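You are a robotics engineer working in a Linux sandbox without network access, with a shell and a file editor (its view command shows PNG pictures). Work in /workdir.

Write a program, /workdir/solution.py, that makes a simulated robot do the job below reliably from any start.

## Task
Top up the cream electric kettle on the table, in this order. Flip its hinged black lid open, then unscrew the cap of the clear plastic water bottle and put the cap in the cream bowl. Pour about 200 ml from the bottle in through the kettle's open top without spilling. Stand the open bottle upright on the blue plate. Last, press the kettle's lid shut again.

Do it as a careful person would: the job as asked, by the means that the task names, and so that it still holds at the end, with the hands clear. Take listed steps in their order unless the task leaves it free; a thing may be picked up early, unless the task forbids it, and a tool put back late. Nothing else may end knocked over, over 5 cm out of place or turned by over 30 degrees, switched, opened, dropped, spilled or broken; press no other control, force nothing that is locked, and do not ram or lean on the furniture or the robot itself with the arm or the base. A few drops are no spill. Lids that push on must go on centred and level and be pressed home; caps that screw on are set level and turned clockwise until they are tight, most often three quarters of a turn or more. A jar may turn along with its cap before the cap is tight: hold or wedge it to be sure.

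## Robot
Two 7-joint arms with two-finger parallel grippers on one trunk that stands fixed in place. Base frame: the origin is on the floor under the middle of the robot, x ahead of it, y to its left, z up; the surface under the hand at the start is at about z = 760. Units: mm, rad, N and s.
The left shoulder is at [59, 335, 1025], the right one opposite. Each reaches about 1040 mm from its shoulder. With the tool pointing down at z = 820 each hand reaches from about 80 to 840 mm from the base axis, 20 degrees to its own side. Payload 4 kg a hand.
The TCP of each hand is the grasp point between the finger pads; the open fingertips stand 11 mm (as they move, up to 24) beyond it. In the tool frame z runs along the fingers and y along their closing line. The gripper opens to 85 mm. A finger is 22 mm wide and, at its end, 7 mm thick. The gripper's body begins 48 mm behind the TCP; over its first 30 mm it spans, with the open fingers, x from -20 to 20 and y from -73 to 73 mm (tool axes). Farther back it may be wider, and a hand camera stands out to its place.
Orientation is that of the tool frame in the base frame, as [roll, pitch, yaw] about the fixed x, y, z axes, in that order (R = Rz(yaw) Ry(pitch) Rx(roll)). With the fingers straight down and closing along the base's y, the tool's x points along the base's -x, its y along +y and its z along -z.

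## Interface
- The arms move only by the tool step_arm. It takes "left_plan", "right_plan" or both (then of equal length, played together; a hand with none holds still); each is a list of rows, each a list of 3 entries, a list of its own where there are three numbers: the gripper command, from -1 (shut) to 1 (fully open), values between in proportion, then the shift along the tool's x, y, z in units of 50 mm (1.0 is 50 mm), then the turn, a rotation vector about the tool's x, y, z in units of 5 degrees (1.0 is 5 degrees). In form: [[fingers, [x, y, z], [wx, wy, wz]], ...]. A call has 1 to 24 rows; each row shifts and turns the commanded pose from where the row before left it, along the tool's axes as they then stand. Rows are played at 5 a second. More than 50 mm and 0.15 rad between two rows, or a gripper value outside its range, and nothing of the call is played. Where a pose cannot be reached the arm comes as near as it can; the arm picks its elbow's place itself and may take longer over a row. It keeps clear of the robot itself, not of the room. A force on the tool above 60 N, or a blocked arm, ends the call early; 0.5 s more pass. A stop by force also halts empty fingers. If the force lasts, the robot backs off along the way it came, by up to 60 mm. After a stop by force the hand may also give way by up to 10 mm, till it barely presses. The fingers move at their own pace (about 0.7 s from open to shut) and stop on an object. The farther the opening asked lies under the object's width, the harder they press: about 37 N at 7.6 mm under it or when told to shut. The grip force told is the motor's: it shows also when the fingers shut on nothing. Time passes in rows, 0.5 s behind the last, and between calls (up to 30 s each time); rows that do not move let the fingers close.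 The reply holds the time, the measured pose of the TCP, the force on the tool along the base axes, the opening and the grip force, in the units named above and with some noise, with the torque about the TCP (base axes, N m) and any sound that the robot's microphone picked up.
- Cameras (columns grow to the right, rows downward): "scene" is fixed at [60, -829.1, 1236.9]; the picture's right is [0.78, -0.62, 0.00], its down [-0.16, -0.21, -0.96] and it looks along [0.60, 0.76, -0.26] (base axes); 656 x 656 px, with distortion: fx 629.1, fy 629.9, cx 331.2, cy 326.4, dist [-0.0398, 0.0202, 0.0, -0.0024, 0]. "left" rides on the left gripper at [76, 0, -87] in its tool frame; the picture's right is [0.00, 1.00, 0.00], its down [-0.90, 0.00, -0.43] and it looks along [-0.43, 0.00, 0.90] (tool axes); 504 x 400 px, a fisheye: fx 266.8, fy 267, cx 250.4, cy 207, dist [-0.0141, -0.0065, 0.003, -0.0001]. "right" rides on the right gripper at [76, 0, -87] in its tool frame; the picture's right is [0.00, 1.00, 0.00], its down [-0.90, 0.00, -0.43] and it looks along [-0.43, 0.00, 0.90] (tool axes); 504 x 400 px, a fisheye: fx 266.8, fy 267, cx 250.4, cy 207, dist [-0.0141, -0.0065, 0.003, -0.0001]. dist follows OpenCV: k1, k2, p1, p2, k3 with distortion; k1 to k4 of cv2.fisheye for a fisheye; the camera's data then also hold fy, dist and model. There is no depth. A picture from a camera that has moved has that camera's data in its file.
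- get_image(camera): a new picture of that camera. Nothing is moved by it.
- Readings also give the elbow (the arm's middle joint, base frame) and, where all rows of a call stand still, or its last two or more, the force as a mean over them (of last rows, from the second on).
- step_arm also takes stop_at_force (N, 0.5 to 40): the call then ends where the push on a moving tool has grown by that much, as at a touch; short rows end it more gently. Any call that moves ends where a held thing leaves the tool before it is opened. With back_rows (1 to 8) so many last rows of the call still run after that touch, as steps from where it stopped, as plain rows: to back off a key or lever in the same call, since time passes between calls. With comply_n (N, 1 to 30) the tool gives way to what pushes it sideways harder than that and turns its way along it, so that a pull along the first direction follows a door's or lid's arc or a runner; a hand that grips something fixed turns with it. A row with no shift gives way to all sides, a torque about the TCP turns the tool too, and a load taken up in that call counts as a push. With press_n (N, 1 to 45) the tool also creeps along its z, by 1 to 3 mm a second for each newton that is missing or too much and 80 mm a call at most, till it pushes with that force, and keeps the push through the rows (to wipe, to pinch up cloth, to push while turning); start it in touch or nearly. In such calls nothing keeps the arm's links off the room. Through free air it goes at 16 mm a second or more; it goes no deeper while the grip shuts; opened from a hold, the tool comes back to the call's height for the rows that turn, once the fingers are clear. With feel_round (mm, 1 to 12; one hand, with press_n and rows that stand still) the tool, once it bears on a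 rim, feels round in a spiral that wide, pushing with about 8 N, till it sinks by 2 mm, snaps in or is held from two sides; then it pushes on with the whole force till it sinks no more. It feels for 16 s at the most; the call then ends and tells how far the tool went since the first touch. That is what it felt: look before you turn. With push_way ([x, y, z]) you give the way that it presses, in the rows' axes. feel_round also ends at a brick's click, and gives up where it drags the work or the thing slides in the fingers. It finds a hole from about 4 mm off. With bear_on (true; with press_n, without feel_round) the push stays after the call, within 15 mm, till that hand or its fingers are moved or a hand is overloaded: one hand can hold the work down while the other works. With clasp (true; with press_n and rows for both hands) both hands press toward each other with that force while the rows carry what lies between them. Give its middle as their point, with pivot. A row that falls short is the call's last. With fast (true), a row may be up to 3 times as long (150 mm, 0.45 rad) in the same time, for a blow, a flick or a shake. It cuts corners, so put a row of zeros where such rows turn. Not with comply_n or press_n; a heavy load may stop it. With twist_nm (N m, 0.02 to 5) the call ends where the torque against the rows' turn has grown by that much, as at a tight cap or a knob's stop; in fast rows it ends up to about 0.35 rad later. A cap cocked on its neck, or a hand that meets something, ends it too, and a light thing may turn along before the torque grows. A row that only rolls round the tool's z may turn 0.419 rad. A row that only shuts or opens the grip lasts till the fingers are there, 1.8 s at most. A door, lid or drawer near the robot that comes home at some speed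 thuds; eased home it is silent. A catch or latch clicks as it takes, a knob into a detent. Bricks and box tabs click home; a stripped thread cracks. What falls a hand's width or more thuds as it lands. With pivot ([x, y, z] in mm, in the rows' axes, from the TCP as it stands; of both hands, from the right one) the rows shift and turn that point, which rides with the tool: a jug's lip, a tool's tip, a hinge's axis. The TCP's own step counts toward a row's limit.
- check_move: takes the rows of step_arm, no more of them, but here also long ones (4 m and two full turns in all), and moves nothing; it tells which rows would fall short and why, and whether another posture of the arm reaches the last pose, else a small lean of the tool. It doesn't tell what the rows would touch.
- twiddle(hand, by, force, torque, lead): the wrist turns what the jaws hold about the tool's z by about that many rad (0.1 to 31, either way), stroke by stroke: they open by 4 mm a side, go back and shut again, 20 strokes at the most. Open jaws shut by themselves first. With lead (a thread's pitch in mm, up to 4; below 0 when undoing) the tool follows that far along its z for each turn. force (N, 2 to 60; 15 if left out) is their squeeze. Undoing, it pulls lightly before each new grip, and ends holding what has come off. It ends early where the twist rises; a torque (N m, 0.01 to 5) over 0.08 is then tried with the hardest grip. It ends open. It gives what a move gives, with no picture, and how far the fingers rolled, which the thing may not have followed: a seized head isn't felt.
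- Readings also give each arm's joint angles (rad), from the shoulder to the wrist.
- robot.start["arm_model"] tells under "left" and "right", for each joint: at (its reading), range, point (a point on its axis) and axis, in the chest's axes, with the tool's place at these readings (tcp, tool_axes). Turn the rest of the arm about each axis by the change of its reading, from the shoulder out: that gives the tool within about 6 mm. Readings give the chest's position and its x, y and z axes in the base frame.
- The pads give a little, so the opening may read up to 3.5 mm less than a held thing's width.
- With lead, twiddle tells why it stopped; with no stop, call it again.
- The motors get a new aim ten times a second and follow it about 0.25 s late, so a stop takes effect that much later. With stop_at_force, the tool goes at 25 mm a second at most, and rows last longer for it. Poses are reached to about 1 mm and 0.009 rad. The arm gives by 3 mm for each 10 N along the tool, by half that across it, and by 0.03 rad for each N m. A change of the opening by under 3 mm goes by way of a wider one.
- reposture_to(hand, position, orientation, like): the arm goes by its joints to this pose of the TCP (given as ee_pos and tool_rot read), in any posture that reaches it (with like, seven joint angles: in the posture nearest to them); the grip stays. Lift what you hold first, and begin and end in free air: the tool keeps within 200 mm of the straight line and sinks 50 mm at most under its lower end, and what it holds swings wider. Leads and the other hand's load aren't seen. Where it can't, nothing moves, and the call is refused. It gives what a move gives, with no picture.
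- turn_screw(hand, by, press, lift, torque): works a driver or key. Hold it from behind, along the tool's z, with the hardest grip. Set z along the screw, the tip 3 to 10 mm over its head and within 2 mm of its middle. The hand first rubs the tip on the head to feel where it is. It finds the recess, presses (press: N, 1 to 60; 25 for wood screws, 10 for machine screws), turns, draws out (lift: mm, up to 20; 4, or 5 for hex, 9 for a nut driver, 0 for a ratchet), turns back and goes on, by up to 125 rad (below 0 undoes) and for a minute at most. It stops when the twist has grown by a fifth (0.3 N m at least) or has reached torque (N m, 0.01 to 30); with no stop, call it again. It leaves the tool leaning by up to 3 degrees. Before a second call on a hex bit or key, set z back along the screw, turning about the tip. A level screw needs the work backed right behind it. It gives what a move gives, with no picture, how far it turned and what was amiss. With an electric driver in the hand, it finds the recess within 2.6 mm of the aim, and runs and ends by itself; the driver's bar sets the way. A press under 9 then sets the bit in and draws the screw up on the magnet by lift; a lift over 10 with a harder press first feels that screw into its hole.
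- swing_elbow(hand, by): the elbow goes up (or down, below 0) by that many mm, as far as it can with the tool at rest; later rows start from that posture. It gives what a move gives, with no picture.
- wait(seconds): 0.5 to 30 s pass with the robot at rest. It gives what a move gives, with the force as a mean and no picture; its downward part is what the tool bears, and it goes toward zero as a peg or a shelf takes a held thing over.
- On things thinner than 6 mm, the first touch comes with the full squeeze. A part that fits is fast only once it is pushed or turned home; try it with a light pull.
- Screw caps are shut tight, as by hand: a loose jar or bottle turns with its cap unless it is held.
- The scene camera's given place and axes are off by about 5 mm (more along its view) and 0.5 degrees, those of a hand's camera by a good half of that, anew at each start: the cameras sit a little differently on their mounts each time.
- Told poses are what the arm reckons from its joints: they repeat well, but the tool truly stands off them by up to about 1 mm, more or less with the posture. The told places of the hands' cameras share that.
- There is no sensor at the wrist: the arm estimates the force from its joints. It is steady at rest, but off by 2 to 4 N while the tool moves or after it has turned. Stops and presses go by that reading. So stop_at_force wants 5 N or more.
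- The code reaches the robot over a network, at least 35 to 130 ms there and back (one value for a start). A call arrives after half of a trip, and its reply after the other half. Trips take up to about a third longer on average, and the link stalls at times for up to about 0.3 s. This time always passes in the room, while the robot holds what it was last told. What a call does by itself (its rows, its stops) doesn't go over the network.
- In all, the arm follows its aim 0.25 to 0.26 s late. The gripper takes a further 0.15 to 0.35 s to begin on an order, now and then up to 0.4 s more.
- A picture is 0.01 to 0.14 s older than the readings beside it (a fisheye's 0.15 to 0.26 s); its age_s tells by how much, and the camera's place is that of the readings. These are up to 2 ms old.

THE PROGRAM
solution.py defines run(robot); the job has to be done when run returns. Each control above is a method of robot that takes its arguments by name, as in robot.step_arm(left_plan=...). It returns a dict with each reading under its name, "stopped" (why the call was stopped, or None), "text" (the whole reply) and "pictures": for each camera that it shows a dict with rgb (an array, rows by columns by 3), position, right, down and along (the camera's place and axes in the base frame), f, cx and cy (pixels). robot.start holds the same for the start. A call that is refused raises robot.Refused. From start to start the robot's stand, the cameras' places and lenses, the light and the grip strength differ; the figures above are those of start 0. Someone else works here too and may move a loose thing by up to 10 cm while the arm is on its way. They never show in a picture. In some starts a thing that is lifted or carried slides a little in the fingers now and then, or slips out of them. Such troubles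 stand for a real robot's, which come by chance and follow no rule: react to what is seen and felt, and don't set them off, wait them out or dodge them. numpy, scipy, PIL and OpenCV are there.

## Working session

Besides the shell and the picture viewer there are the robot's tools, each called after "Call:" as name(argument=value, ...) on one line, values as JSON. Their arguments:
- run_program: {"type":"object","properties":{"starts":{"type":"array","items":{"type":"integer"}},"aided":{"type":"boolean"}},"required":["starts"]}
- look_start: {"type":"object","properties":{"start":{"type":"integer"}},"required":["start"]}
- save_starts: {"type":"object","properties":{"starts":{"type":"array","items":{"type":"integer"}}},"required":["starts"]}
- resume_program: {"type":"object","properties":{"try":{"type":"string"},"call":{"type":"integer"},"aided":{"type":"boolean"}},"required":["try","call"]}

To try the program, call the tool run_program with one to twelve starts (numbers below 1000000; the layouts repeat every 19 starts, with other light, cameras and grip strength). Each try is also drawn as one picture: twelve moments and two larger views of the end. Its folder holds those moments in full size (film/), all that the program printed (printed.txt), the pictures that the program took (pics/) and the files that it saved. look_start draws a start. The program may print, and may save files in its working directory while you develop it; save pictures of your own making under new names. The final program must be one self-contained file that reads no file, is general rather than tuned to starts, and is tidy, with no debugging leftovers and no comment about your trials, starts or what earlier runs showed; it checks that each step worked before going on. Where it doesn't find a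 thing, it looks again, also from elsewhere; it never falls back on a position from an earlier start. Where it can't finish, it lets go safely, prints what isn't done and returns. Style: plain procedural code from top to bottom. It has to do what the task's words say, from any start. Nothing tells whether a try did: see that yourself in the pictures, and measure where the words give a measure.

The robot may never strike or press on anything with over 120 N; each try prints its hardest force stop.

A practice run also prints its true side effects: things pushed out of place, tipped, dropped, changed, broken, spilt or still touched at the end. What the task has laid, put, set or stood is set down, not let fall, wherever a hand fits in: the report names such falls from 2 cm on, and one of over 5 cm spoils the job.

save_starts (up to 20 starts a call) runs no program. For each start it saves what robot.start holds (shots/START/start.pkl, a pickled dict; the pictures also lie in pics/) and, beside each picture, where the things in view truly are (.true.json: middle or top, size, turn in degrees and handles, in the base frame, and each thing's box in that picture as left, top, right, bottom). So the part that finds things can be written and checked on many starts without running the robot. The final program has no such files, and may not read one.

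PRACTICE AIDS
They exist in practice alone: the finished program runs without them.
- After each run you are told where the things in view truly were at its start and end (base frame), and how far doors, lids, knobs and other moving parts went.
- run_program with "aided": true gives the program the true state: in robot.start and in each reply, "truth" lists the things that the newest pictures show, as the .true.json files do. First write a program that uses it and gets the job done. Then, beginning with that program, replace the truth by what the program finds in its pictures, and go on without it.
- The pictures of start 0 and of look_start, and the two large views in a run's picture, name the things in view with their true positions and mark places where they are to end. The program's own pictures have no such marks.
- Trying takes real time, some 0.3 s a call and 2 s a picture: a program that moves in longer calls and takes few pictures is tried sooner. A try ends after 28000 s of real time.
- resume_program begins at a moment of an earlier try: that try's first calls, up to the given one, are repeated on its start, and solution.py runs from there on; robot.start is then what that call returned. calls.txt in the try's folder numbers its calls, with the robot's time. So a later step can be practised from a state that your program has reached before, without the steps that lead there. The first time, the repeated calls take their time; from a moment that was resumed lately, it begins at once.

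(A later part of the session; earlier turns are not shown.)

Call:
run_program(starts=[0,1,2,3,4,5,6,7,8,9,10,11], aided=true)

```text
start 0: the program ran to its end; ended at 180 s after 114 calls; force stops 0; side effects: bowl cream was pushed out of place; bowl cream is still touched; picture: runs/018_start0/film.png
truly, at the start (base frame, mm): electric kettle lid middle [619.0, 134.0, 959.0], turned to -0.0 degrees (shut 0.0, open 82.0); water bottle middle [590.0, -120.0, 866.0], turned 90.0 degrees; electric kettle middle [620.0, 162.0, 858.0], turned 90.0 degrees; side plate middle [710.0, -330.0, 770.0], turned 90.0 degrees; lid middle [590.0, -120.0, 970.0], turned 90.0 degrees; cereal bowl middle [490.0, -300.0, 794.0], turned 90.0 degrees
truly, at the end (base frame, mm): electric kettle lid middle [620.0, 184.0, 1016.0], turned to 82.0 degrees (shut 0.0, open 82.0); water bottle middle [590.0, -120.0, 866.0], turned 90.0 degrees; electric kettle middle [620.0, 162.0, 858.0], turned 90.0 degrees; side plate middle [668.0, -399.0, 770.0], turned 89.0 degrees; cereal bowl middle [401.0, -409.0, 1148.0], turned 122.0 degrees
truly, parts that move: electric kettle lid turns from 0 (shut) to 82 (open) degrees: -0 at the start, -0 to 82 on the way, 82 at the end; electric kettle switch turns from 0 (shut) to 14 (open) degrees: -0 at the start, -0 to -0 on the way, 0 at the end
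SCENARIO ('drop_cap', (-60, -30))
Trouble: the cap has left the right hand
Trouble: the right hand missed the cap
Trouble: the right hand did not get through: out of reach
Trouble: the cap has left the right hand
Trouble: the right hand did not get through: out of reach
Not done: put the cap in the bowl; pour the water; stand the bottle on the plate; press the lid shut; clear the hands
real 303 s

start 1: the program ran to its end; ended at 90 s after 108 calls; force stops 0; side effects: kettle was pushed out of place; pressed on table with the arm or base; picture: runs/018_start1/film.png
truly, at the start (base frame, mm): electric kettle lid middle [569.0, 183.0, 959.0], turned to -0.0 degrees (shut 0.0, open 82.0); water bottle middle [540.0, -70.0, 866.0], turned 90.0 degrees; electric kettle middle [570.0, 211.0, 858.0], turned 90.0 degrees; side plate middle [660.0, -280.0, 770.0], turned 90.0 degrees; lid middle [540.0, -70.0, 970.0], turned 90.0 degrees; cereal bowl middle [440.0, -250.0, 794.0], turned 90.0 degrees
truly, at the end (base frame, mm): electric kettle lid middle [580.0, 264.0, 1016.0], turned to 81.9 degrees (shut 0.0, open 82.0); water bottle middle [436.0, -67.0, 866.0], turned 83.0 degrees; electric kettle middle [566.0, 248.0, 858.0], turned 47.0 degrees; side plate middle [660.0, -280.0, 770.0], turned 90.0 degrees; lid middle [436.0, -67.0, 970.0], turned 83.0 degrees; cereal bowl middle [440.0, -250.0, 794.0], turned 90.0 degrees; electric kettle switch middle [653.0, 200.0, 782.0], turned to 0.0 degrees (shut 0.0, open 14.0)
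truly, parts that move: electric kettle lid turns from 0 (shut) to 82 (open) degrees: -0 at the start, -0 to 82 on the way, 81.9 at the end; electric kettle switch turns from 0 (shut) to 14 (open) degrees: -0 at the start, -0 to -0 on the way, 0 at the end
SCENARIO ('move_bottle', (-100, 0))
Trouble: the left hand did not get through: out of reach
Trouble: the left hand did not get through: out of reach
Trouble: the bottle is out of reach
Trouble: the left hand did not get through: out of reach
Trouble: the bottle is out of reach
Trouble: the left hand did not get through: out of reach
Trouble: the left hand did not get through: out of reach
Trouble: the left hand did not get through: out of reach
Not done: unscrew the cap; put the cap in the bowl; pour the water; stand the bottle on the plate; press the lid shut; clear the hands
real 160 s

start 2: the program ran to its end; ended at 305 s after 239 calls; force stops 0; side effects: none; picture: runs/018_start2/film.png
truly, at the start (base frame, mm): electric kettle lid middle [619.0, 183.0, 959.0], turned to -0.0 degrees (shut 0.0, open 82.0); water bottle middle [590.0, -70.0, 866.0], turned 90.0 degrees; electric kettle middle [620.0, 211.0, 858.0], turned 90.0 degrees; side plate middle [710.0, -280.0, 770.0], turned 90.0 degrees; lid middle [590.0, -70.0, 970.0], turned 90.0 degrees; cereal bowl middle [490.0, -250.0, 794.0], turned 90.0 degrees
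truly, at the end (base frame, mm): electric kettle lid middle [619.0, 233.0, 1016.0], turned to 82.0 degrees (shut 0.0, open 82.0); water bottle middle [590.0, -70.0, 866.0], turned 90.0 degrees; electric kettle middle [620.0, 212.0, 858.0], turned 90.0 degrees; side plate middle [710.0, -280.0, 770.0], turned 90.0 degrees; cereal bowl middle [490.0, -250.0, 794.0], turned 90.0 degrees
truly, parts that move: electric kettle lid turns from 0 (shut) to 82 (open) degrees: -0 at the start, -0 to 82 on the way, 82 at the end; electric kettle switch turns from 0 (shut) to 14 (open) degrees: -0 at the start, -0 to -0 on the way, 0 at the end
SCENARIO ('drop_cap', (8, 0))
Trouble: the cap has left the right hand
Trouble: the cap can't be kept in sight
Trouble: the cap can't be kept in sight
Not done: put the cap in the bowl; pour the water; stand the bottle on the plate; press the lid shut; clear the hands
real 519 s

start 3: the program ran to its end; ended at 258 s after 155 calls; force stops 0; side effects: none; picture: runs/018_start3/film.png
truly, at the start (base frame, mm): electric kettle lid middle [619.0, 134.0, 959.0], turned to -0.0 degrees (shut 0.0, open 82.0); water bottle middle [590.0, -120.0, 866.0], turned 90.0 degrees; electric kettle middle [620.0, 162.0, 858.0], turned 90.0 degrees; side plate middle [710.0, -330.0, 770.0], turned 90.0 degrees; lid middle [590.0, -120.0, 970.0], turned 90.0 degrees; cereal bowl middle [490.0, -300.0, 794.0], turned 90.0 degrees
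truly, at the end (base frame, mm): electric kettle lid middle [620.0, 135.0, 959.0], turned to -0.0 degrees (shut 0.0, open 82.0); water bottle middle [707.0, -330.0, 873.0], turned 86.0 degrees; electric kettle middle [621.0, 163.0, 858.0], turned 89.0 degrees; side plate middle [710.0, -330.0, 770.0], turned 90.0 degrees; cereal bowl middle [490.0, -300.0, 794.0], turned 90.0 degrees; lid middle [489.0, -301.0, 774.0], turned -16.0 degrees
truly, parts that move: electric kettle lid turns from 0 (shut) to 82 (open) degrees: -0 at the start, -0 to 82 on the way, -0 at the end; electric kettle switch turns from 0 (shut) to 14 (open) degrees: -0 at the start, -0 to -0 on the way, 0 at the end
SCENARIO ('move_bottle', (100, 0))
Poured about 200 ml.
The kettle is topped up.
real 460 s

start 4: the program ran to its end; ended at 306 s after 221 calls; force stops 0; side effects: none; picture: runs/018_start4/film.png
truly, at the start (base frame, mm): electric kettle lid middle [569.0, 183.0, 959.0], turned to -0.0 degrees (shut 0.0, open 82.0); water bottle middle [540.0, -70.0, 866.0], turned 90.0 degrees; electric kettle middle [570.0, 211.0, 858.0], turned 90.0 degrees; side plate middle [660.0, -280.0, 770.0], turned 90.0 degrees; lid middle [540.0, -70.0, 970.0], turned 90.0 degrees; cereal bowl middle [440.0, -250.0, 794.0], turned 90.0 degrees
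truly, at the end (base frame, mm): electric kettle lid middle [569.0, 233.0, 1016.0], turned to 82.0 degrees (shut 0.0, open 82.0); water bottle middle [540.0, -70.0, 866.0], turned 90.0 degrees; electric kettle middle [569.0, 211.0, 858.0], turned 90.0 degrees; side plate middle [660.0, -280.0, 770.0], turned 90.0 degrees; cereal bowl middle [440.0, -250.0, 794.0], turned 90.0 degrees; electric kettle switch middle [666.0, 236.0, 782.0], turned to 0.0 degrees (shut 0.0, open 14.0)
truly, parts that move: electric kettle lid turns from 0 (shut) to 82 (open) degrees: -0 at the start, -0 to 82 on the way, 82 at the end; electric kettle switch turns from 0 (shut) to 14 (open) degrees: -0 at the start, -0 to -0 on the way, 0 at the end
SCENARIO ('drop_cap', (-20, -90))
Trouble: the cap has left the right hand
Trouble: the cap can't be kept in sight
Trouble: the cap can't be kept in sight
Not done: put the cap in the bowl; pour the water; stand the bottle on the plate; press the lid shut; clear the hands
real 510 s

start 5: the program ran to its end; ended at 365 s after 239 calls; force stops 0; side effects: none; picture: runs/018_start5/film.png
truly, at the start (base frame, mm): electric kettle lid middle [619.0, 183.0, 959.0], turned to -0.0 degrees (shut 0.0, open 82.0); water bottle middle [590.0, -70.0, 866.0], turned 90.0 degrees; electric kettle middle [620.0, 211.0, 858.0], turned 90.0 degrees; side plate middle [710.0, -280.0, 770.0], turned 90.0 degrees; lid middle [590.0, -70.0, 970.0], turned 90.0 degrees; cereal bowl middle [490.0, -250.0, 794.0], turned 90.0 degrees
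truly, at the end (base frame, mm): electric kettle lid middle [620.0, 184.0, 959.0], turned to -0.0 degrees (shut 0.0, open 82.0); water bottle middle [704.0, -283.0, 873.0], turned 80.0 degrees; electric kettle middle [621.0, 212.0, 858.0], turned 90.0 degrees; side plate middle [710.0, -280.0, 770.0], turned 90.0 degrees; cereal bowl middle [490.0, -250.0, 794.0], turned 90.0 degrees; lid middle [488.0, -250.0, 774.0], turned -146.0 degrees
truly, parts that move: electric kettle lid turns from 0 (shut) to 82 (open) degrees: -0 at the start, -0 to 82 on the way, -0 at the end; electric kettle switch turns from 0 (shut) to 14 (open) degrees: -0 at the start, -0 to -0 on the way, 0 at the end
SCENARIO ('put_cap', (490, -400))
Poured about 200 ml.
The kettle is topped up.
real 533 s

start 6: the program ran to its end; ended at 224 s after 129 calls; force stops 0; side effects: side plate was pushed out of place; picture: runs/018_start6/film.png
truly, at the start (base frame, mm): electric kettle lid middle [619.0, 133.0, 959.0], turned to -0.0 degrees (shut 0.0, open 82.0); water bottle middle [590.0, -120.0, 866.0], turned 90.0 degrees; electric kettle middle [620.0, 161.0, 858.0], turned 90.0 degrees; side plate middle [710.0, -330.0, 770.0], turned 90.0 degrees; lid middle [590.0, -120.0, 970.0], turned 90.0 degrees
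truly, at the end (base frame, mm): electric kettle lid middle [619.0, 183.0, 1016.0], turned to 82.0 degrees (shut 0.0, open 82.0); water bottle middle [590.0, -121.0, 866.0], turned 91.0 degrees; electric kettle middle [620.0, 162.0, 858.0], turned 90.0 degrees; side plate middle [714.0, -416.0, 770.0], turned 87.0 degrees; cereal bowl middle [490.0, -300.0, 794.0], turned 90.0 degrees; lid middle [489.0, -301.0, 774.0], turned -26.0 degrees
truly, parts that move: electric kettle lid turns from 0 (shut) to 82 (open) degrees: -0 at the start, -0 to 82 on the way, 82 at the end; electric kettle switch turns from 0 (shut) to 14 (open) degrees: -0 at the start, -0 to -0 on the way, 0 at the end
SCENARIO ('move_plate', (0, -100))
Poured about 200 ml.
Trouble: the left hand did not get through: out of reach
Trouble: the left hand did not get through: out of reach
Trouble: the left hand did not get through: stopped in row 4 (left hand): the arm was blocked; the commanded pose is now the measured one
Not done: stand the bottle on the plate; press the lid shut; clear the hands
real 412 s

start 7: the program ran to its end; ended at 257 s after 145 calls; force stops 0; side effects: kettle was pushed out of place; picture: runs/018_start7/film.png
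truly, at the start (base frame, mm): electric kettle lid middle [569.0, 183.0, 959.0], turned to -0.0 degrees (shut 0.0, open 82.0); water bottle middle [540.0, -70.0, 866.0], turned 90.0 degrees; electric kettle middle [570.0, 211.0, 858.0], turned 90.0 degrees; side plate middle [660.0, -280.0, 770.0], turned 90.0 degrees; lid middle [540.0, -70.0, 970.0], turned 90.0 degrees; cereal bowl middle [440.0, -250.0, 794.0], turned 90.0 degrees
truly, at the end (base frame, mm): electric kettle lid middle [570.0, 286.0, 959.0], turned to -0.0 degrees (shut 0.0, open 82.0); water bottle middle [655.0, -280.0, 873.0], turned 85.0 degrees; electric kettle middle [571.0, 314.0, 858.0], turned 89.0 degrees; side plate middle [660.0, -280.0, 770.0], turned 90.0 degrees; cereal bowl middle [440.0, -250.0, 794.0], turned 90.0 degrees; lid middle [439.0, -247.0, 774.0], turned -17.0 degrees; electric kettle switch middle [667.0, 337.0, 782.0], turned to 0.0 degrees (shut 0.0, open 14.0)
truly, parts that move: electric kettle lid turns from 0 (shut) to 82 (open) degrees: -0 at the start, -0 to 82 on the way, -0 at the end; electric kettle switch turns from 0 (shut) to 14 (open) degrees: -0 at the start, -0 to -0 on the way, 0 at the end
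SCENARIO ('move_kettle', (0, 100), 'shut_lid')
Poured about 200 ml.
The kettle is topped up.
real 512 s

start 8: the program ran to its end; ended at 252 s after 141 calls; force stops 0; side effects: kettle was pushed out of place; picture: runs/018_start8/film.png
truly, at the start (base frame, mm): electric kettle lid middle [619.0, 183.0, 959.0], turned to -0.0 degrees (shut 0.0, open 82.0); water bottle middle [590.0, -70.0, 866.0], turned 90.0 degrees; electric kettle middle [620.0, 211.0, 858.0], turned 90.0 degrees; side plate middle [710.0, -280.0, 770.0], turned 90.0 degrees; lid middle [590.0, -70.0, 970.0], turned 90.0 degrees; cereal bowl middle [490.0, -250.0, 794.0], turned 90.0 degrees
truly, at the end (base frame, mm): electric kettle lid middle [683.0, 252.0, 959.0], turned to -0.0 degrees (shut 0.0, open 82.0); water bottle middle [707.0, -284.0, 873.0], turned 80.0 degrees; electric kettle middle [685.0, 280.0, 858.0], turned 88.0 degrees; side plate middle [710.0, -280.0, 770.0], turned 90.0 degrees; cereal bowl middle [490.0, -250.0, 794.0], turned 90.0 degrees; lid middle [488.0, -250.0, 774.0], turned -19.0 degrees
truly, parts that move: electric kettle lid turns from 0 (shut) to 82 (open) degrees: -0 at the start, -0 to 82 on the way, -0 at the end; electric kettle switch turns from 0 (shut) to 14 (open) degrees: -0 at the start, -0 to -0 on the way, 0 at the end
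SCENARIO ('move_kettle', (70, 70), 'unscrew_cap')
Poured about 200 ml.
The kettle is topped up.
real 440 s

start 9: the program ran to its end; ended at 176 s after 91 calls; force stops 3, the hardest at 65 N; side effects: kettle was pushed out of place; picture: runs/018_start9/film.png
truly, at the start (base frame, mm): electric kettle lid middle [619.0, 134.0, 959.0], turned to -0.0 degrees (shut 0.0, open 82.0); water bottle middle [590.0, -120.0, 866.0], turned 90.0 degrees; electric kettle middle [620.0, 162.0, 858.0], turned 90.0 degrees; side plate middle [710.0, -330.0, 770.0], turned 90.0 degrees; lid middle [590.0, -120.0, 970.0], turned 90.0 degrees; cereal bowl middle [490.0, -300.0, 794.0], turned 90.0 degrees
truly, at the end (base frame, mm): electric kettle lid middle [540.0, 61.0, 959.0], turned to -0.0 degrees (shut 0.0, open 82.0); water bottle middle [590.0, -120.0, 866.0], turned 90.0 degrees; electric kettle middle [532.0, 88.0, 858.0], turned 108.0 degrees; side plate middle [710.0, -330.0, 770.0], turned 90.0 degrees; lid middle [590.0, -120.0, 970.0], turned 90.0 degrees; cereal bowl middle [490.0, -300.0, 794.0], turned 90.0 degrees
truly, parts that move: electric kettle lid turns from 0 (shut) to 82 (open) degrees: -0 at the start, -0 to 82 on the way, -0 at the end; electric kettle switch turns from 0 (shut) to 14 (open) degrees: -0 at the start, -0 to -0 on the way, 0 at the end
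SCENARIO ('move_kettle', (-70, -60), 'unscrew_cap')
Trouble: the left hand did not get through: stopped in row 4 (left hand): the force on the tool passed its limit at 61 N (the readings are from after the stop); the commanded pose is now the measured one
Trouble: the left hand did not get through: stopped in row 4 (left hand): the force on the tool passed its limit at 64 N (the readings are from after the stop); the commanded pose is now the measured one
Trouble: the left hand did not get through: stopped in row 4 (left hand): the force on the tool passed its limit at 65 N (the readings are from after the stop); the commanded pose is now the measured one
Not done: unscrew the cap; put the cap in the bowl; pour the water; stand the bottle on the plate; press the lid shut; clear the hands
real 261 s

start 10: the program ran to its end; ended at 298 s after 180 calls; force stops 0; side effects: none; picture: runs/018_start10/film.png
truly, at the start (base frame, mm): electric kettle lid middle [569.0, 183.0, 959.0], turned to -0.0 degrees (shut 0.0, open 82.0); water bottle middle [540.0, -70.0, 866.0], turned 90.0 degrees; electric kettle middle [570.0, 211.0, 858.0], turned 90.0 degrees; side plate middle [660.0, -280.0, 770.0], turned 90.0 degrees; lid middle [540.0, -70.0, 970.0], turned 90.0 degrees; cereal bowl middle [440.0, -250.0, 794.0], turned 90.0 degrees
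truly, at the end (base frame, mm): electric kettle lid middle [569.0, 184.0, 959.0], turned to -0.0 degrees (shut 0.0, open 82.0); water bottle middle [658.0, -282.0, 873.0], turned 84.0 degrees; electric kettle middle [569.0, 212.0, 858.0], turned 90.0 degrees; side plate middle [660.0, -280.0, 770.0], turned 90.0 degrees; cereal bowl middle [440.0, -250.0, 794.0], turned 90.0 degrees; lid middle [438.0, -251.0, 774.0], turned 64.0 degrees; electric kettle switch middle [666.0, 237.0, 782.0], turned to 0.0 degrees (shut 0.0, open 14.0)
truly, parts that move: electric kettle lid turns from 0 (shut) to 82 (open) degrees: -0 at the start, -0 to 82 on the way, -0 at the end; electric kettle switch turns from 0 (shut) to 14 (open) degrees: -0 at the start, -0 to -0 on the way, 0 at the end
SCENARIO ('put_cap', (660, -270), 7)
Poured about 201 ml.
The kettle is topped up.
real 503 s

start 11: the program ran to its end; ended at 330 s after 183 calls; force stops 0; side effects: none; picture: runs/018_start11/film.png
truly, at the start (base frame, mm): electric kettle lid middle [619.0, 183.0, 959.0], turned to -0.0 degrees (shut 0.0, open 82.0); water bottle middle [590.0, -70.0, 866.0], turned 90.0 degrees; electric kettle middle [620.0, 211.0, 858.0], turned 90.0 degrees; side plate middle [710.0, -280.0, 770.0], turned 90.0 degrees; lid middle [590.0, -70.0, 970.0], turned 90.0 degrees; cereal bowl middle [490.0, -250.0, 794.0], turned 90.0 degrees
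truly, at the end (base frame, mm): electric kettle lid middle [619.0, 185.0, 959.0], turned to -0.0 degrees (shut 0.0, open 82.0); water bottle middle [701.0, -280.0, 873.0], turned 23.0 degrees; electric kettle middle [620.0, 213.0, 858.0], turned 89.0 degrees; side plate middle [710.0, -280.0, 770.0], turned 90.0 degrees; cereal bowl middle [490.0, -250.0, 794.0], turned 90.0 degrees; lid middle [488.0, -250.0, 774.0], turned -18.0 degrees
truly, parts that move: electric kettle lid turns from 0 (shut) to 82 (open) degrees: -0 at the start, -0 to 82 on the way, -0 at the end; electric kettle switch turns from 0 (shut) to 14 (open) degrees: -0 at the start, -0 to -0 on the way, 0 at the end
SCENARIO ('drop_bottle', 'lower_bottle')
Trouble: the bottle has left the left hand
Poured about 199 ml.
The kettle is topped up.
real 567 s
```

```bash
cd /workdir; echo == 1; sed -n '/open_lid True/,$p' runs/018_start1/log.txt | grep -v "check:\|fit_kettle" | cut -c1-230 | head -50
```

```text
== 1
       attempt open_lid True
22   pic v022_r hold_bottle
       spot bowl [ 439.  -251.1  760. ] 
       spot plate [ 657.6 -281.5  760. ] 
       spot bottle [538.9 -69.  760. ] 
23 t=35.2 hold_bottle/set_fingers L 1 p [ 569.7  358.3 1052. ] F [-0.4  3.   0.4] gap 85.2 el [ 296  604 1240] q [-0.8  1.  -0.6  1.2 -0.8  1.7 -1. ]  
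24 t=40.6 close_in/bottle_way/bend_wrist L 24 p [ 499.3  164.7 1136.5] F [0.3 0.3 2.4] gap 85.2 el [ 241  339 1405] q [-0.   0.5 -0.7  1.1  0.3  1.7 -0.7]  
25 t=43.0 close_in/bottle_way/bend_wrist L 9 p [ 474.6   95.3 1139.4] F [-0.3 -0.5  2. ] gap 85.2 el [ 146  354 1436] q [-0.2  0.2 -0.9  1.4  0.2  1.2 -0.2]  
26 t=48.5 close_in/bottle_way/bend_wrist L 0 p [ 647.9   -4.5 1139.8] F [-2.  -2.4  1.8] gap 85.2 el [ 181  266 1423] q [ 0.5  0.3  0.   1.9  0.1 -0.4 -0.1]  
28 t=51.1 hold_bottle/close_in L 10 p [ 454.6    1.5 1040.4] F [-0.7 -2.3  2. ] gap 85.2 el [ 124  295 1439] q [ 0.6  0.2 -0.1  2.4 -0.  -0.6  0. ]  
30   pic v030_l hold_bottle/close_in
       spot bottle [541.7 -69.  760. ] 
31 t=54.0 hold_bottle/close_in L 6 p [481.  -17.5 944.5] F [-0.5 -1.5  3.1] gap 85.2 el [ 219  229 1401] q [ 0.6  0.5 -0.1  2.4 -0.  -0.7  0.1]  
33   pic v033_l hold_bottle/close_in
       spot bottle [540.9 -69.  760. ] 
34 t=56.6 hold_bottle/close_in L 4 p [495.9 -32.6 885.2] F [ 0.7 -2.1  3.5] gap 85.2 el [ 301  169 1329] q [ 0.6  0.8 -0.1  2.4 -0.  -1.1  0.1]  
36   pic v036_l hold_bottle/close_in
       spot bottle [540.9 -69.5 760. ] 
37 t=59.6 hold_bottle/close_in L 6 p [514.1 -46.2 870.4] F [-0.6 -2.1  2.5] gap 85.2 el [ 387  103 1161] q [ 0.6  1.2 -0.1  2.3  0.1 -1.9  0.1]  
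39   pic v039_l hold_bottle/close_in
       spot bottle [542.5 -70.7 760. ] 
40 t=61.8 hold_bottle/close_in L 2 p [542.2 -71.4 870.3] F [-0.4 -1.6  2.3] gap 85.2 el [ 380  102 1174] q [ 0.6  1.2 -0.1  2.2  0.1 -1.8  0.1]  
41 t=63.7 grip_bottle/grip/set_fingers L 1 p [542.6 -71.4 870.3] F [-0.4 -2.5  2.8] gap 62.5 el [ 380  100 1173] q [ 0.6  1.2 -0.1  2.2  0.  -1.8  0.1]  
43 t=66.2 move_bottle/carry_over L 8 p [439.4 -67.9 878.9] F [ 0.5 -2.2 -3.4] gap 62.5 el [ 425  145 1125] q [ 0.5  1.3 -0.4  2.4  0.3 -2.   0.5]  
44 t=67.0 move_bottle/lower_bottle/lower L 1 p [439.1 -68.9 879.1] F [-0.5  0.5 -4.3] gap 62.5 el [ 424  145 1125] q [ 0.5  1.3 -0.4  2.4  0.3 -2.   0.5]  
45 t=68.7 move_bottle/lower_bottle/lower L 9 p [439.2 -68.7 870.1] F [-1.1  0.5 -3. ] gap 62.5 el [ 433  154 1108] q [ 0.5  1.4 -0.4  2.4  0.3 -2.   0.5] stopped in row 6 (left hand): the force on the tool changed by as much as wa
46 t=69.8 leave_bottle/release/set_fingers L 1 p [439.4 -68.9 870.3] F [-0.7 -0.4  1.5] gap 85.2 el [ 433  154 1110] q [ 0.5  1.4 -0.4  2.4  0.3 -2.   0.5]  
47 t=71.5 leave_bottle L 13 p [412.7 -39.3 873.3] F [-0.4 -1.   0.1] gap 85.2 el [479 303 995] q [ 0.1  1.7 -0.8  2.5  0.5 -1.9  1.2]  ['left hand out of reach, approached as far as the arm can: row 5 (row 5: joint 4 at its end (1
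       attempt unscrew_cap False
48 t=72.3 draw_back/release/set_fingers L 1 p [412.8 -39.5 873.2] F [-0.1 -0.8  0.4] gap 85.2 el [479 303 995] q [ 0.1  1.7 -0.8  2.5  0.5 -1.9  1.2]  
49 t=73.0 leave_bottle/release/set_fingers L 1 p [412.8 -39.5 873.2] F [-0.1 -0.7  0.4] gap 85.2 el [479 303 995] q [ 0.1  1.7 -0.8  2.5  0.5 -1.9  1.2]  
50 t=73.8 draw_back/leave_bottle L 14 p [412.  -38.6 873.8] F [ 1.8 -0.2  0.6] gap 85.2 el [477 326 965] q [ 0.   1.7 -0.9  2.5  0.5 -1.8  1.3]  ['left hand out of reach, approached as far as the arm can: row 1 (row 1: joint 4 at 
       attempt draw_back False
52   pic v052_r unscrew_cap/hold_bottle
      TRUTH moved electric kettle lid [570.0, 233.0, 1016.0] -> [580.0, 264.0, 1016.0] yaw None tilt None now 81.9
      TRUTH moved water bottle [540.0, -70.0, 866.0] -> [436.0, -67.0, 866.0] yaw 83.0 tilt 0 now None
      TRUTH moved electric kettle [570.0, 211.0, 858.0] -> [566.0, 248.0, 858.0] yaw 47.0 tilt 0 now None
      TRUTH moved lid [540.0, -70.0, 970.0] -> [436.0, -67.0, 970.0] yaw 83.0 tilt 0 now None
      TRUTH moved electric kettle switch [667.0, 235.0, 782.0] -> [653.0, 200.0, 782.0] yaw None tilt None now 0.0
       spot bowl [ 438.7 -250.8  760. ] 
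       spot plate [ 657.6 -281.6  760. ] 
       spot bottle [435.3 -65.1 760. ] 
53 t=76.3 unscrew_cap/hold_bottle/set_fingers L 1 p [412.  -38.6 874. ] F [ 1.5 -0.7  0.1] gap 85.2 el [477 326 965] q [ 0.   1.7 -0.9  2.5  0.5 -1.8  1.3]  
       attempt unscrew_cap False
74 t=78.2 draw_back/release/set_fingers L 1 p [412.  -38.6 874. ] F [ 1.5 -0.6  0.2] gap 85.2 el [477 326 965] q [ 0.   1.7 -0.9  2.5  0.5 -1.8  1.3]  
75 t=78.9 leave_bottle/release/set_fingers L 1 p [412.  -38.6 874. ] F [ 1.5 -0.6  0.2] gap 85.2 el [477 326 965] q [ 0.   1.7 -0.9  2.5  0.5 -1.8  1.3]  
76 t=79.7 draw_back/leave_bottle L 13 p [411.2 -37.8 874.1] F [ 1.6 -0.5 -0.5] gap 85.2 el [470 345 932] q [-0.   1.8 -1.   2.5  0.5 -1.8  1.4]  ['left hand out of reach, approached as far as the arm can: row 1 (row 1: joint 4 at 
       attempt draw_back False
78   pic v078_r unscrew_cap/hold_bottle
       spot bowl [ 438.8 -250.9  760. ] 
```

View /workdir/runs/018_start1/film.png

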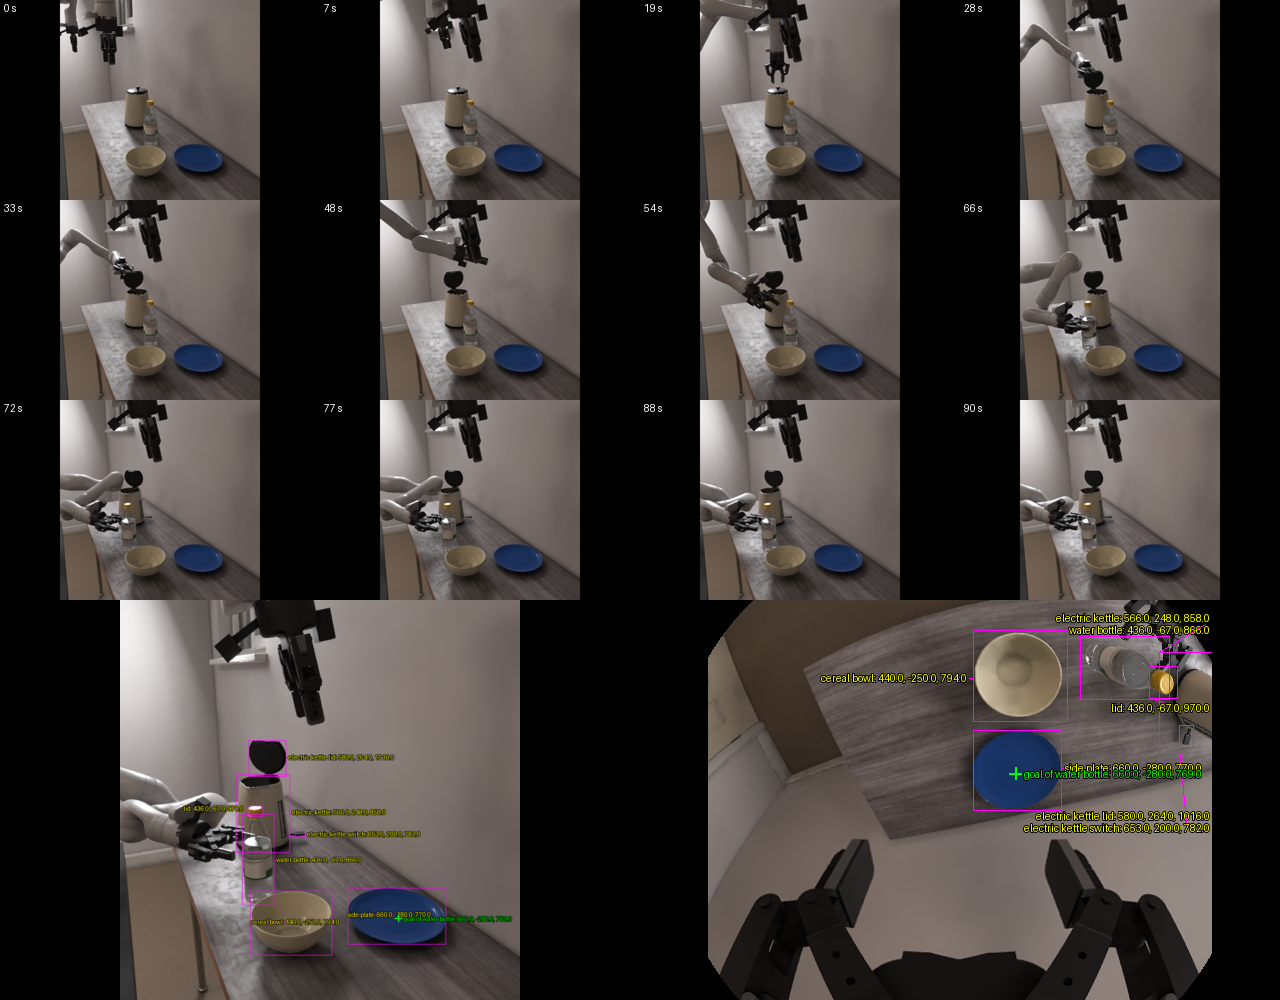

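```bash
cd /workdir; echo == 6; sed -n '/pour True/,$p' runs/018_start6/log.txt | grep -v "fit_kettle\|find_ring\| pic " | cut -c1-420 | head -32; echo == 3; sed -n '/STAGED/,/unscrew_cap True/p' runs/018_start3/log.txt | grep "t=\|TRUTH" | cut -c1-170
```

```text
== 6
       attempt pour True
98 t=176.8 stand_bottle/to_lookout R 22 p [ 428.6 -349.8 1199.4] F [ 0.   0.4 -1.4] gap 41.9 el [  50 -333 1445] q [-0.2 -0.  -0.2  1.4  0.1  1.5  2.9]  
       spot plate [ 713.8 -420.5  760. ] 
       see_grasp [88.8 -1.2 -1.5]
104 t=185.0 stand_bottle/carry_over L 23 p [ 695.2 -400.4  875.7] F [-3.1 -0.5 -4.8] gap 62.0 el [ 391   72 1061] q [ 0.7  1.5 -0.2  0.7  0.7 -0.7 -0.4]  
       attempt stand_bottle False
       attempt draw_back True
      TRUTH moved water bottle [618.0, -23.0, 875.0] -> [695.0, -398.0, 873.0] yaw 67.0 tilt 1 now None
       spot plate [ 713.4 -421.3  760. ] 
       see_grasp [88.7 -0.7 -2.7]
110 t=189.4 stand_bottle/carry_over L 4 p [ 696.4 -403.5  876.1] F [-2.2  1.8 -6.3] gap 62.0 el [ 391   72 1059] q [ 0.7  1.5 -0.2  0.7  0.8 -0.6 -0.4]  
       attempt stand_bottle False
       attempt draw_back True
      TRUTH moved water bottle [695.0, -398.0, 873.0] -> [696.0, -401.0, 873.0] yaw 67.0 tilt 2 now None
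       spot plate [ 713.3 -421.   760. ] 
       see_grasp [88.5 -0.7 -3. ]
116 t=194.3 stand_bottle/carry_over L 4 p [ 695.4 -402.4  875.9] F [-2.8  1.3 -4.9] gap 62.0 el [ 391   72 1060] q [ 0.7  1.5 -0.2  0.7  0.7 -0.6 -0.4] stopped in row 4 (left hand): the arm was blocked; the commanded pose is now the measured  ['stops so far: 1']
       attempt stand_bottle False
       attempt draw_back True
       attempt put_cap_down True
       attempt draw_back True
118 t=198.7 put_bottle_down/move_bottle/carry_over L 18 p [ 593.2 -122.6  881.5] F [-1.1 -0.6 -6.9] gap 62.0 el [ 389  131 1196] q [ 0.6  1.2 -0.2  2.   0.1 -1.5  0.2]  ['stops so far: 1']
119 wait None ['stops so far: 1']
      TRUTH moved water bottle [696.0, -401.0, 873.0] -> [591.0, -121.0, 878.0] yaw 91.0 tilt 1 now None
       see_grasp [88.5 -1.3 -3. ]
121 t=200.9 move_bottle/lower_bottle/lower L 1 p [ 591.6 -123.6  881.1] F [ 0.2  0.  -4.8] gap 62.0 el [ 389  131 1196] q [ 0.6  1.2 -0.2  2.   0.1 -1.5  0.2]  ['stops so far: 1']
122 t=202.8 move_bottle/lower_bottle/lower L 9 p [ 592.5 -123.6  870. ] F [-0.7 -0.1 -2.1] gap 62.0 el [ 393  127 1182] q [ 0.6  1.2 -0.2  2.   0.1 -1.5  0.2] stopped in row 7 (left hand): the force on the tool changed by as much as was asked; the c ['stops so far: 1']
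123 t=204.3 leave_bottle/release/set_fingers L 1 p [ 592.5 -123.6  870.1] F [-0.4 -0.6  0.8] gap 85.2 el [ 393  127 1182] q [ 0.6  1.2 -0.2  2.   0.1 -1.5  0.2]  ['stops so far: 1']
124 t=207.5 put_bottle_down/leave_bottle L 13 p [531.8 -70.8 945.2] F [ 1.8 -1.9  0. ] gap 85.2 el [ 256  223 1381] q [ 0.5  0.6 -0.2  2.2 -0.1 -0.6  0.2]  ['stops so far: 1']
       attempt put_bottle_down True
125 t=208.4 draw_back/release/set_fingers L 1 p [531.9 -71.  945.3] F [ 1.8 -1.5  0.1] gap 85.2 el [ 256  223 1381] q [ 0.5  0.6 -0.2  2.2 -0.1 -0.6  0.2]  ['stops so far: 1']
126 t=211.0 draw_back/to_lookout/bend_wrist L 10 p [ 648.4   -5.4 1140. ] F [-0.2  1.1  1.4] gap 85.2 el [ 198  292 1421] q [ 0.3  0.4 -0.3  1.9 -0.1 -0.4  0.2]  ['stops so far: 1']
== 3
      TRUTH moved water bottle [590.0, -120.0, 866.0] -> [690.0, -116.0, 866.0] yaw 105.0 tilt 0 now None
      TRUTH moved lid [590.0, -120.0, 970.0] -> [690.0, -116.0, 970.0] yaw 105.0 tilt 0 now None
51 t=84.3 unscrew_cap/hold_bottle/set_fingers L 1 p [ 647.5   -3.9 1140.2] F [ 1.3  0.7 -0.3] gap 85.1 el [ 214  318 1416] q [ 0.1  0.4 -0.5  1.9 -0.3 -0.5  0.4]  
53 t=87.2 unscrew_cap/hold_bottle/close_in L 6 p [ 595.1  -66.3 1039.7] F [0.3 2.3 0.3] gap 85.1 el [ 197  208 1404] q [ 0.8  0.5 -0.   2.  -0.7 -0.5  0.5]  
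56 t=90.6 unscrew_cap/hold_bottle/close_in L 5 p [620.4 -81.  945.3] F [-0.1  1.  -1.2] gap 85.1 el [ 256  164 1358] q [ 0.7  0.7 -0.   1.9 -0.6 -0.5  0.4]  
59 t=93.5 unscrew_cap/hold_bottle/close_in L 4 p [640.1 -90.8 884.4] F [-0.1  1.  -0.6] gap 85.1 el [ 314  139 1300] q [ 0.7  0.9 -0.1  1.9 -0.5 -0.8  0.3]  
62 t=96.7 unscrew_cap/hold_bottle/close_in L 6 p [ 660.1 -100.9  870.1] F [0.  0.1 0.8] gap 85.1 el [ 366   85 1179] q [ 0.7  1.2 -0.1  1.8 -0.3 -1.5  0.1]  
65 t=99.2 unscrew_cap/hold_bottle/close_in L 2 p [ 693.9 -116.8  870.6] F [ 0.7  1.3 -0.1] gap 85.1 el [ 371   88 1172] q [ 0.7  1.2 -0.1  1.7 -0.3 -1.3  0.1]  
66 t=101.1 grip_bottle/grip/set_fingers L 1 p [ 693.8 -117.3  870.6] F [ 1.   1.6 -0.1] gap 62.0 el [ 370   87 1172] q [ 0.7  1.2 -0.1  1.7 -0.3 -1.3  0.1]  
68 t=102.9 unscrew_cap/move_bottle/carry_over L 5 p [ 653.6 -110.9  878.9] F [ 2.  -0.6 -5.9] gap 62.0 el [ 369   97 1190] q [ 0.7  1.2 -0.1  1.8 -0.1 -1.4  0.1]  
69 t=103.8 move_bottle/lower_bottle/lower L 1 p [ 653.5 -111.1  878.7] F [-0.1  0.1 -4.5] gap 62.0 el [ 369   97 1190] q [ 0.7  1.2 -0.1  1.8 -0.1 -1.4  0.1]  
70 t=105.6 move_bottle/lower_bottle/lower L 9 p [ 653.4 -112.1  870.4] F [ 0.2  1.3 -1.8] gap 62.0 el [ 371   94 1182] q [ 0.7  1.2 -0.1  1.8 -0.1 -1.4  0.1] stopped in r
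71 t=107.0 unscrew_cap/set_fingers R 1 p [ 430.5 -349.9 1200. ] F [-0.2  0.7  1.2] gap 45.1 el [  54 -337 1445] q [ 0.3 -0.   0.3  1.4  0.1  1.5  2.9]  
72 t=112.5 unscrew_cap/close_in R 24 p [ 572.8 -197.2 1155.9] F [ 1.6 -0.9  5.1] gap 45.1 el [ 275 -215 1368] q [ 0.5  0.6  0.7  0.7 -0.4  1.9  0.1]  
73 t=116.2 unscrew_cap/close_in R 15 p [ 654.2 -112.1 1077.3] F [ 1.6 -0.6  3.6] gap 45.1 el [ 339 -163 1292] q [ 0.6  0.9  0.9  0.5 -0.7  1.8 -1.7]  
      TRUTH moved water bottle [690.0, -116.0, 866.0] -> [650.0, -110.0, 867.0] yaw 100.0 tilt 1 now None
      TRUTH moved lid [690.0, -116.0, 970.0] -> [651.0, -110.0, 970.0] yaw 100.0 tilt 1 now None
76 t=118.8 unscrew_cap/close_in R 3 p [ 652.5 -109.4 1021.4] F [ 1.5 -0.6  4. ] gap 45.1 el [ 343 -144 1275] q [ 0.6  0.9  0.9  0.6 -0.7  1.8 -1.7]  
79 t=121.3 unscrew_cap/close_in R 2 p [ 652.2 -110.1  985.1] F [1.9 0.3 4.6] gap 45.1 el [ 342 -134 1269] q [ 0.6  0.9  0.9  0.7 -0.7  1.7 -1.6]  
80 t=133.5 unscrew_cap R 0 p [ 652.9 -111.1  993.1] F [-1.3  0.7  0. ] gap 31.7 el [ 362 -230 1301] q [ 0.3  0.9 -0.1  0.7  0.   1.6  2.8] it has come off its thread and 
81 t=134.9 unscrew_cap/shift R 4 p [ 652.8 -110.5 1032.3] F [0.  2.1 2.3] gap 31.7 el [ 365 -228 1296] q [ 0.3  0.9 -0.1  0.6  0.   1.7  2.8]  
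      TRUTH moved lid [651.0, -110.0, 970.0] -> [651.0, -110.0, 1018.0] yaw 10.0 tilt 0 now None
```

```bash
cd /workdir; for s in 0 2 4; do echo == $s; sed -n '/STAGED/,$p' runs/018_start$s/log.txt | grep "TRUTH\|spot cap\|pick_up_cap\|attempt" | sed 's/ el \[[^]]*\]//' | cut -c1-170 | head -26; done; echo == 5;  grep "spot cap\|TRUTH moved lid" runs/018_start5/log.txt | tr '\n' ';' | tr -s ' '
```

```text
== 0
       attempt put_cap_in_bowl False
       attempt draw_back True
       spot cap [ 598.7 -265.4  769.7] 
71 t=128.0 put_cap_in_bowl/pick_up_cap/set_fingers R 1 p [ 429.9 -349.7 1199.5] F [-1.1 -3.   0.7] gap 55.2 q [-0.2 -0.  -0.2  1.4  0.1  1.5  2.9]  
72 t=130.7 put_cap_in_bowl/pick_up_cap/close_in R 10 p [ 576.1 -251.3  998.7] F [-1.8 -1.9  2.6] gap 55.2 q [ 0.2  0.4 -0.2  1.7  0.5  0.9  1.9]  
74   pic v074_r put_cap_in_bowl/pick_up_cap/close_in
      TRUTH moved lid [590.0, -120.0, 1018.0] -> [597.0, -264.0, 766.0] yaw 24.0 tilt 180 now None
       spot cap [ 596.4 -264.7  769.9] 
75 t=133.8 put_cap_in_bowl/pick_up_cap/close_in R 6 p [ 572.5 -249.7  888.1] F [-1.9 -2.5  3. ] gap 55.2 q [ 0.3  0.5 -0.1  1.8  0.7  0.6  1.7]  
77   pic v077_r put_cap_in_bowl/pick_up_cap/close_in
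       spot cap [ 596.5 -264.9  768.9] 
78 t=136.3 put_cap_in_bowl/pick_up_cap/close_in R 3 p [ 572.4 -250.3  828.4] F [-1.2 -2.   2.9] gap 55.2 q [ 0.4  0.6 -0.   1.9  0.8  0.5  1.5]  
80   pic v080_r put_cap_in_bowl/pick_up_cap/close_in
      TRUTH moved side plate [710.0, -330.0, 770.0] -> [655.0, -389.0, 770.0] yaw 91.0 tilt 0 now None
      TRUTH moved cereal bowl [490.0, -300.0, 794.0] -> [499.0, -301.0, 801.0] yaw 92.0 tilt 13 now None
       spot cap [ 604.  -267.1  761.7] 
81 t=138.7 put_cap_in_bowl/pick_up_cap/close_in R 2 p [ 590.5 -257.8  805.6] F [-0.4 -4.   3. ] gap 55.2 q [0.3 0.7 0.  1.9 0.9 0.4 1.5]  
82 t=140.3 put_cap_in_bowl/pick_up_cap R 8 p [ 592.7 -259.   794.5] F [-0.9  0.4  0.1] gap 55.2 q [0.3 0.7 0.  1.9 0.9 0.4 1.5] stopped in row 5 (right hand): the force o
83 t=142.2 pick_up_cap/grip/set_fingers R 1 p [ 594.2 -256.2  801.6] F [-1.4  3.7  9.6] gap 8.8 q [0.3 0.7 0.  1.9 0.9 0.4 1.5]  
84 t=144.8 pick_up_cap/grip/set_fingers R 1 p [ 595.7 -255.6  805.1] F [-1.5  0.6  0.7] gap 52.0 q [0.3 0.7 0.  1.9 0.9 0.4 1.5]  
       attempt put_cap_in_bowl False
       attempt draw_back False
      TRUTH moved side plate [655.0, -389.0, 770.0] -> [667.0, -399.0, 770.0] yaw 88.0 tilt 0 now None
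      TRUTH moved cereal bowl [499.0, -301.0, 801.0] -> [526.0, -303.0, 794.0] yaw 93.0 tilt 0 now None
       spot cap NOT FOUND 
       spot cap NOT FOUND 
== 2
       attempt put_cap_in_bowl False
       attempt draw_back True
       spot cap NOT FOUND 
       spot cap NOT FOUND 
       spot cap NOT FOUND 
       spot cap [645.8 -65.9 769.7] 
79 t=135.8 put_cap_in_bowl/pick_up_cap/set_fingers R 1 p [ 430.7 -480.3 1198. ] F [-1.4  0.4 -2.5] gap 55.6 q [-0.3  0.1  0.   1.3  0.1  1.5  2.9]  
80 t=141.2 put_cap_in_bowl/pick_up_cap/close_in R 24 p [ 654.6  -72.9 1032.4] F [-1.4  3.8 -4.3] gap 55.6 q [ 0.4  0.9  0.3  0.6 -0.3  1.7 -0.2]  
81 t=142.1 put_cap_in_bowl/pick_up_cap/close_in R 1 p [672.3 -63.8 998. ] F [-1.8  3.2 -6.7] gap 55.6 q [ 0.4  0.9  0.2  0.6 -0.3  1.6 -0.2]  
83   pic v083_r put_cap_in_bowl/pick_up_cap/close_in
      TRUTH moved lid [589.0, -72.0, 1018.0] -> [643.0, -62.0, 766.0] yaw 162.0 tilt 180 now None
       spot cap [644.2 -61.1 768.8] 
84 t=145.1 put_cap_in_bowl/pick_up_cap/close_in R 6 p [671.5 -58.2 889.2] F [-1.5  2.1 -4.5] gap 55.6 q [ 0.4  1.1  0.2  0.6 -0.3  1.5 -0.2]  
86   pic v086_r put_cap_in_bowl/pick_up_cap/close_in
       spot cap [640.2 -61.6 763.7] 
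87 t=147.7 put_cap_in_bowl/pick_up_cap/close_in R 4 p [668.1 -58.9 828.7] F [-1.7  3.6 -3.1] gap 55.6 q [ 0.4  1.1  0.2  0.7 -0.3  1.4 -0.2]  
89   pic v089_r put_cap_in_bowl/pick_up_cap/close_in
       spot cap NOT FOUND 
90 t=151.0 put_cap_in_bowl/pick_up_cap/close_in R 8 p [671.9 -64.5 997.8] F [-1.6  3.4 -5.3] gap 55.6 q [ 0.4  0.9  0.2  0.6 -0.3  1.6 -0.2]  
92   pic v092_r pick_up_cap/close_in/search
       spot cap [643.2 -62.  768.6] 
93 t=154.9 put_cap_in_bowl/pick_up_cap/close_in R 10 p [671.2 -57.6 997.8] F [-1.8  2.6 -6.6] gap 55.6 q [ 0.4  0.9  0.2  0.5 -0.3  1.6 -0.1]  
95   pic v095_r put_cap_in_bowl/pick_up_cap/close_in
       spot cap [643.7 -61.4 768.9] 
96 t=158.0 put_cap_in_bowl/pick_up_cap/close_in R 6 p [670.6 -56.2 886.9] F [-1.2  2.2 -5.8] gap 55.6 q [ 0.4  1.1  0.2  0.6 -0.3  1.5 -0.1]  
98   pic v098_r put_cap_in_bowl/pick_up_cap/close_in
== 4
       attempt put_cap_in_bowl False
       attempt draw_back True
       spot cap [ 515.  -154.7  770. ] 
72 t=135.7 put_cap_in_bowl/pick_up_cap/set_fingers R 1 p [ 430.9 -350.  1199.6] F [ 0.8 -0.1 -1. ] gap 54.9 q [-1.1  0.  -1.1  1.4  0.1  1.5  2.9]  
73 t=141.2 put_cap_in_bowl/pick_up_cap/close_in R 24 p [ 475.  -253.5 1158.4] F [ 0.3 -4.2 -1.4] gap 54.9 q [-0.1  0.3 -0.5  1.2  0.1  1.7 -0.3]  
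74 t=146.0 put_cap_in_bowl/pick_up_cap/close_in R 21 p [ 508.2 -181.4  998.9] F [ 0.7 -1.  -0.5] gap 54.9 q [-0.1  0.3 -0.2  1.7 -0.4  1.  -1.7]  
76   pic v076_r put_cap_in_bowl/pick_up_cap/close_in
      TRUTH moved lid [539.0, -71.0, 1018.0] -> [518.0, -154.0, 766.0] yaw 38.0 tilt 0 now None
       spot cap [ 517.3 -155.6  769.3] 
77 t=149.0 put_cap_in_bowl/pick_up_cap/close_in R 6 p [ 509.6 -182.5  888.5] F [ 0.1 -0.6  0. ] gap 54.9 q [-0.1  0.5 -0.2  1.9 -0.5  0.7 -1.6]  
79   pic v079_r put_cap_in_bowl/pick_up_cap/close_in
       spot cap [ 521.3 -145.3  757.1] 
80 t=151.8 put_cap_in_bowl/pick_up_cap/close_in R 5 p [ 508.7 -181.6  999. ] F [ 0.7 -1.1 -1.7] gap 54.9 q [-0.1  0.3 -0.2  1.7 -0.4  1.  -1.7]  
82   pic v082_r pick_up_cap/close_in/search
       spot cap [ 517.6 -155.3  769.1] 
84   pic v084_r put_cap_in_bowl/pick_up_cap/close_in
       spot cap [ 517.4 -155.2  768.7] 
85 t=156.1 put_cap_in_bowl/pick_up_cap/close_in R 6 p [ 510.7 -181.9  887.8] F [ 1.3 -0.6 -0.2] gap 54.9 q [-0.1  0.5 -0.3  1.9 -0.5  0.7 -1.5]  
87   pic v087_r put_cap_in_bowl/pick_up_cap/close_in
       spot cap [ 519.9 -148.2  760.4] 
88 t=158.7 put_cap_in_bowl/pick_up_cap/close_in R 4 p [ 512.9 -173.7  828.2] F [ 0.6 -2.   0.5] gap 54.9 q [-0.1  0.6 -0.3  1.9 -0.5  0.5 -1.5]  
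90   pic v090_r put_cap_in_bowl/pick_up_cap/close_in
       spot cap NOT FOUND 
91 t=162.0 put_cap_in_bowl/pick_up_cap/close_in R 8 p [ 508.7 -182.7  998.6] F [ 2.1 -1.6 -1.2] gap 54.9 q [-0.1  0.3 -0.2  1.7 -0.4  1.  -1.7]  
93   pic v093_r pick_up_cap/close_in/search
       spot cap [ 517.4 -155.3  768.7] 
== 5
 TRUTH moved lid [590.0, -70.0, 970.0] -> [591.0, -70.0, 1018.0] yaw 11.0 tilt 1 now None; TRUTH moved lid [591.0, -70.0, 1018.0] -> [490.0, -400.0, 766.0] yaw -37.0 tilt 0 now None; spot cap [ 486.4 -399.7 769.6] ; spot cap [ 490.1 -401.4 768.4] ; spot cap [ 490.1 -398.9 763.7] ; spot cap [ 489.9 -398. 763.1] ; TRUTH moved lid [490.0, -400.0, 766.0] -> [485.0, -251.0, 1003.0] yaw -146.0 tilt 0 now None; TRUTH moved lid [485.0, -251.0, 1003.0] -> [486.0, -251.0, 903.0] yaw -146.0 tilt 0 now None; TRUTH moved lid [486.0, -251.0, 903.0] -> [488.0, -250.0, 774.0] yaw -146.0 tilt 0 now None; spot cap [ 488.1 -251.1 770.4] ;
```

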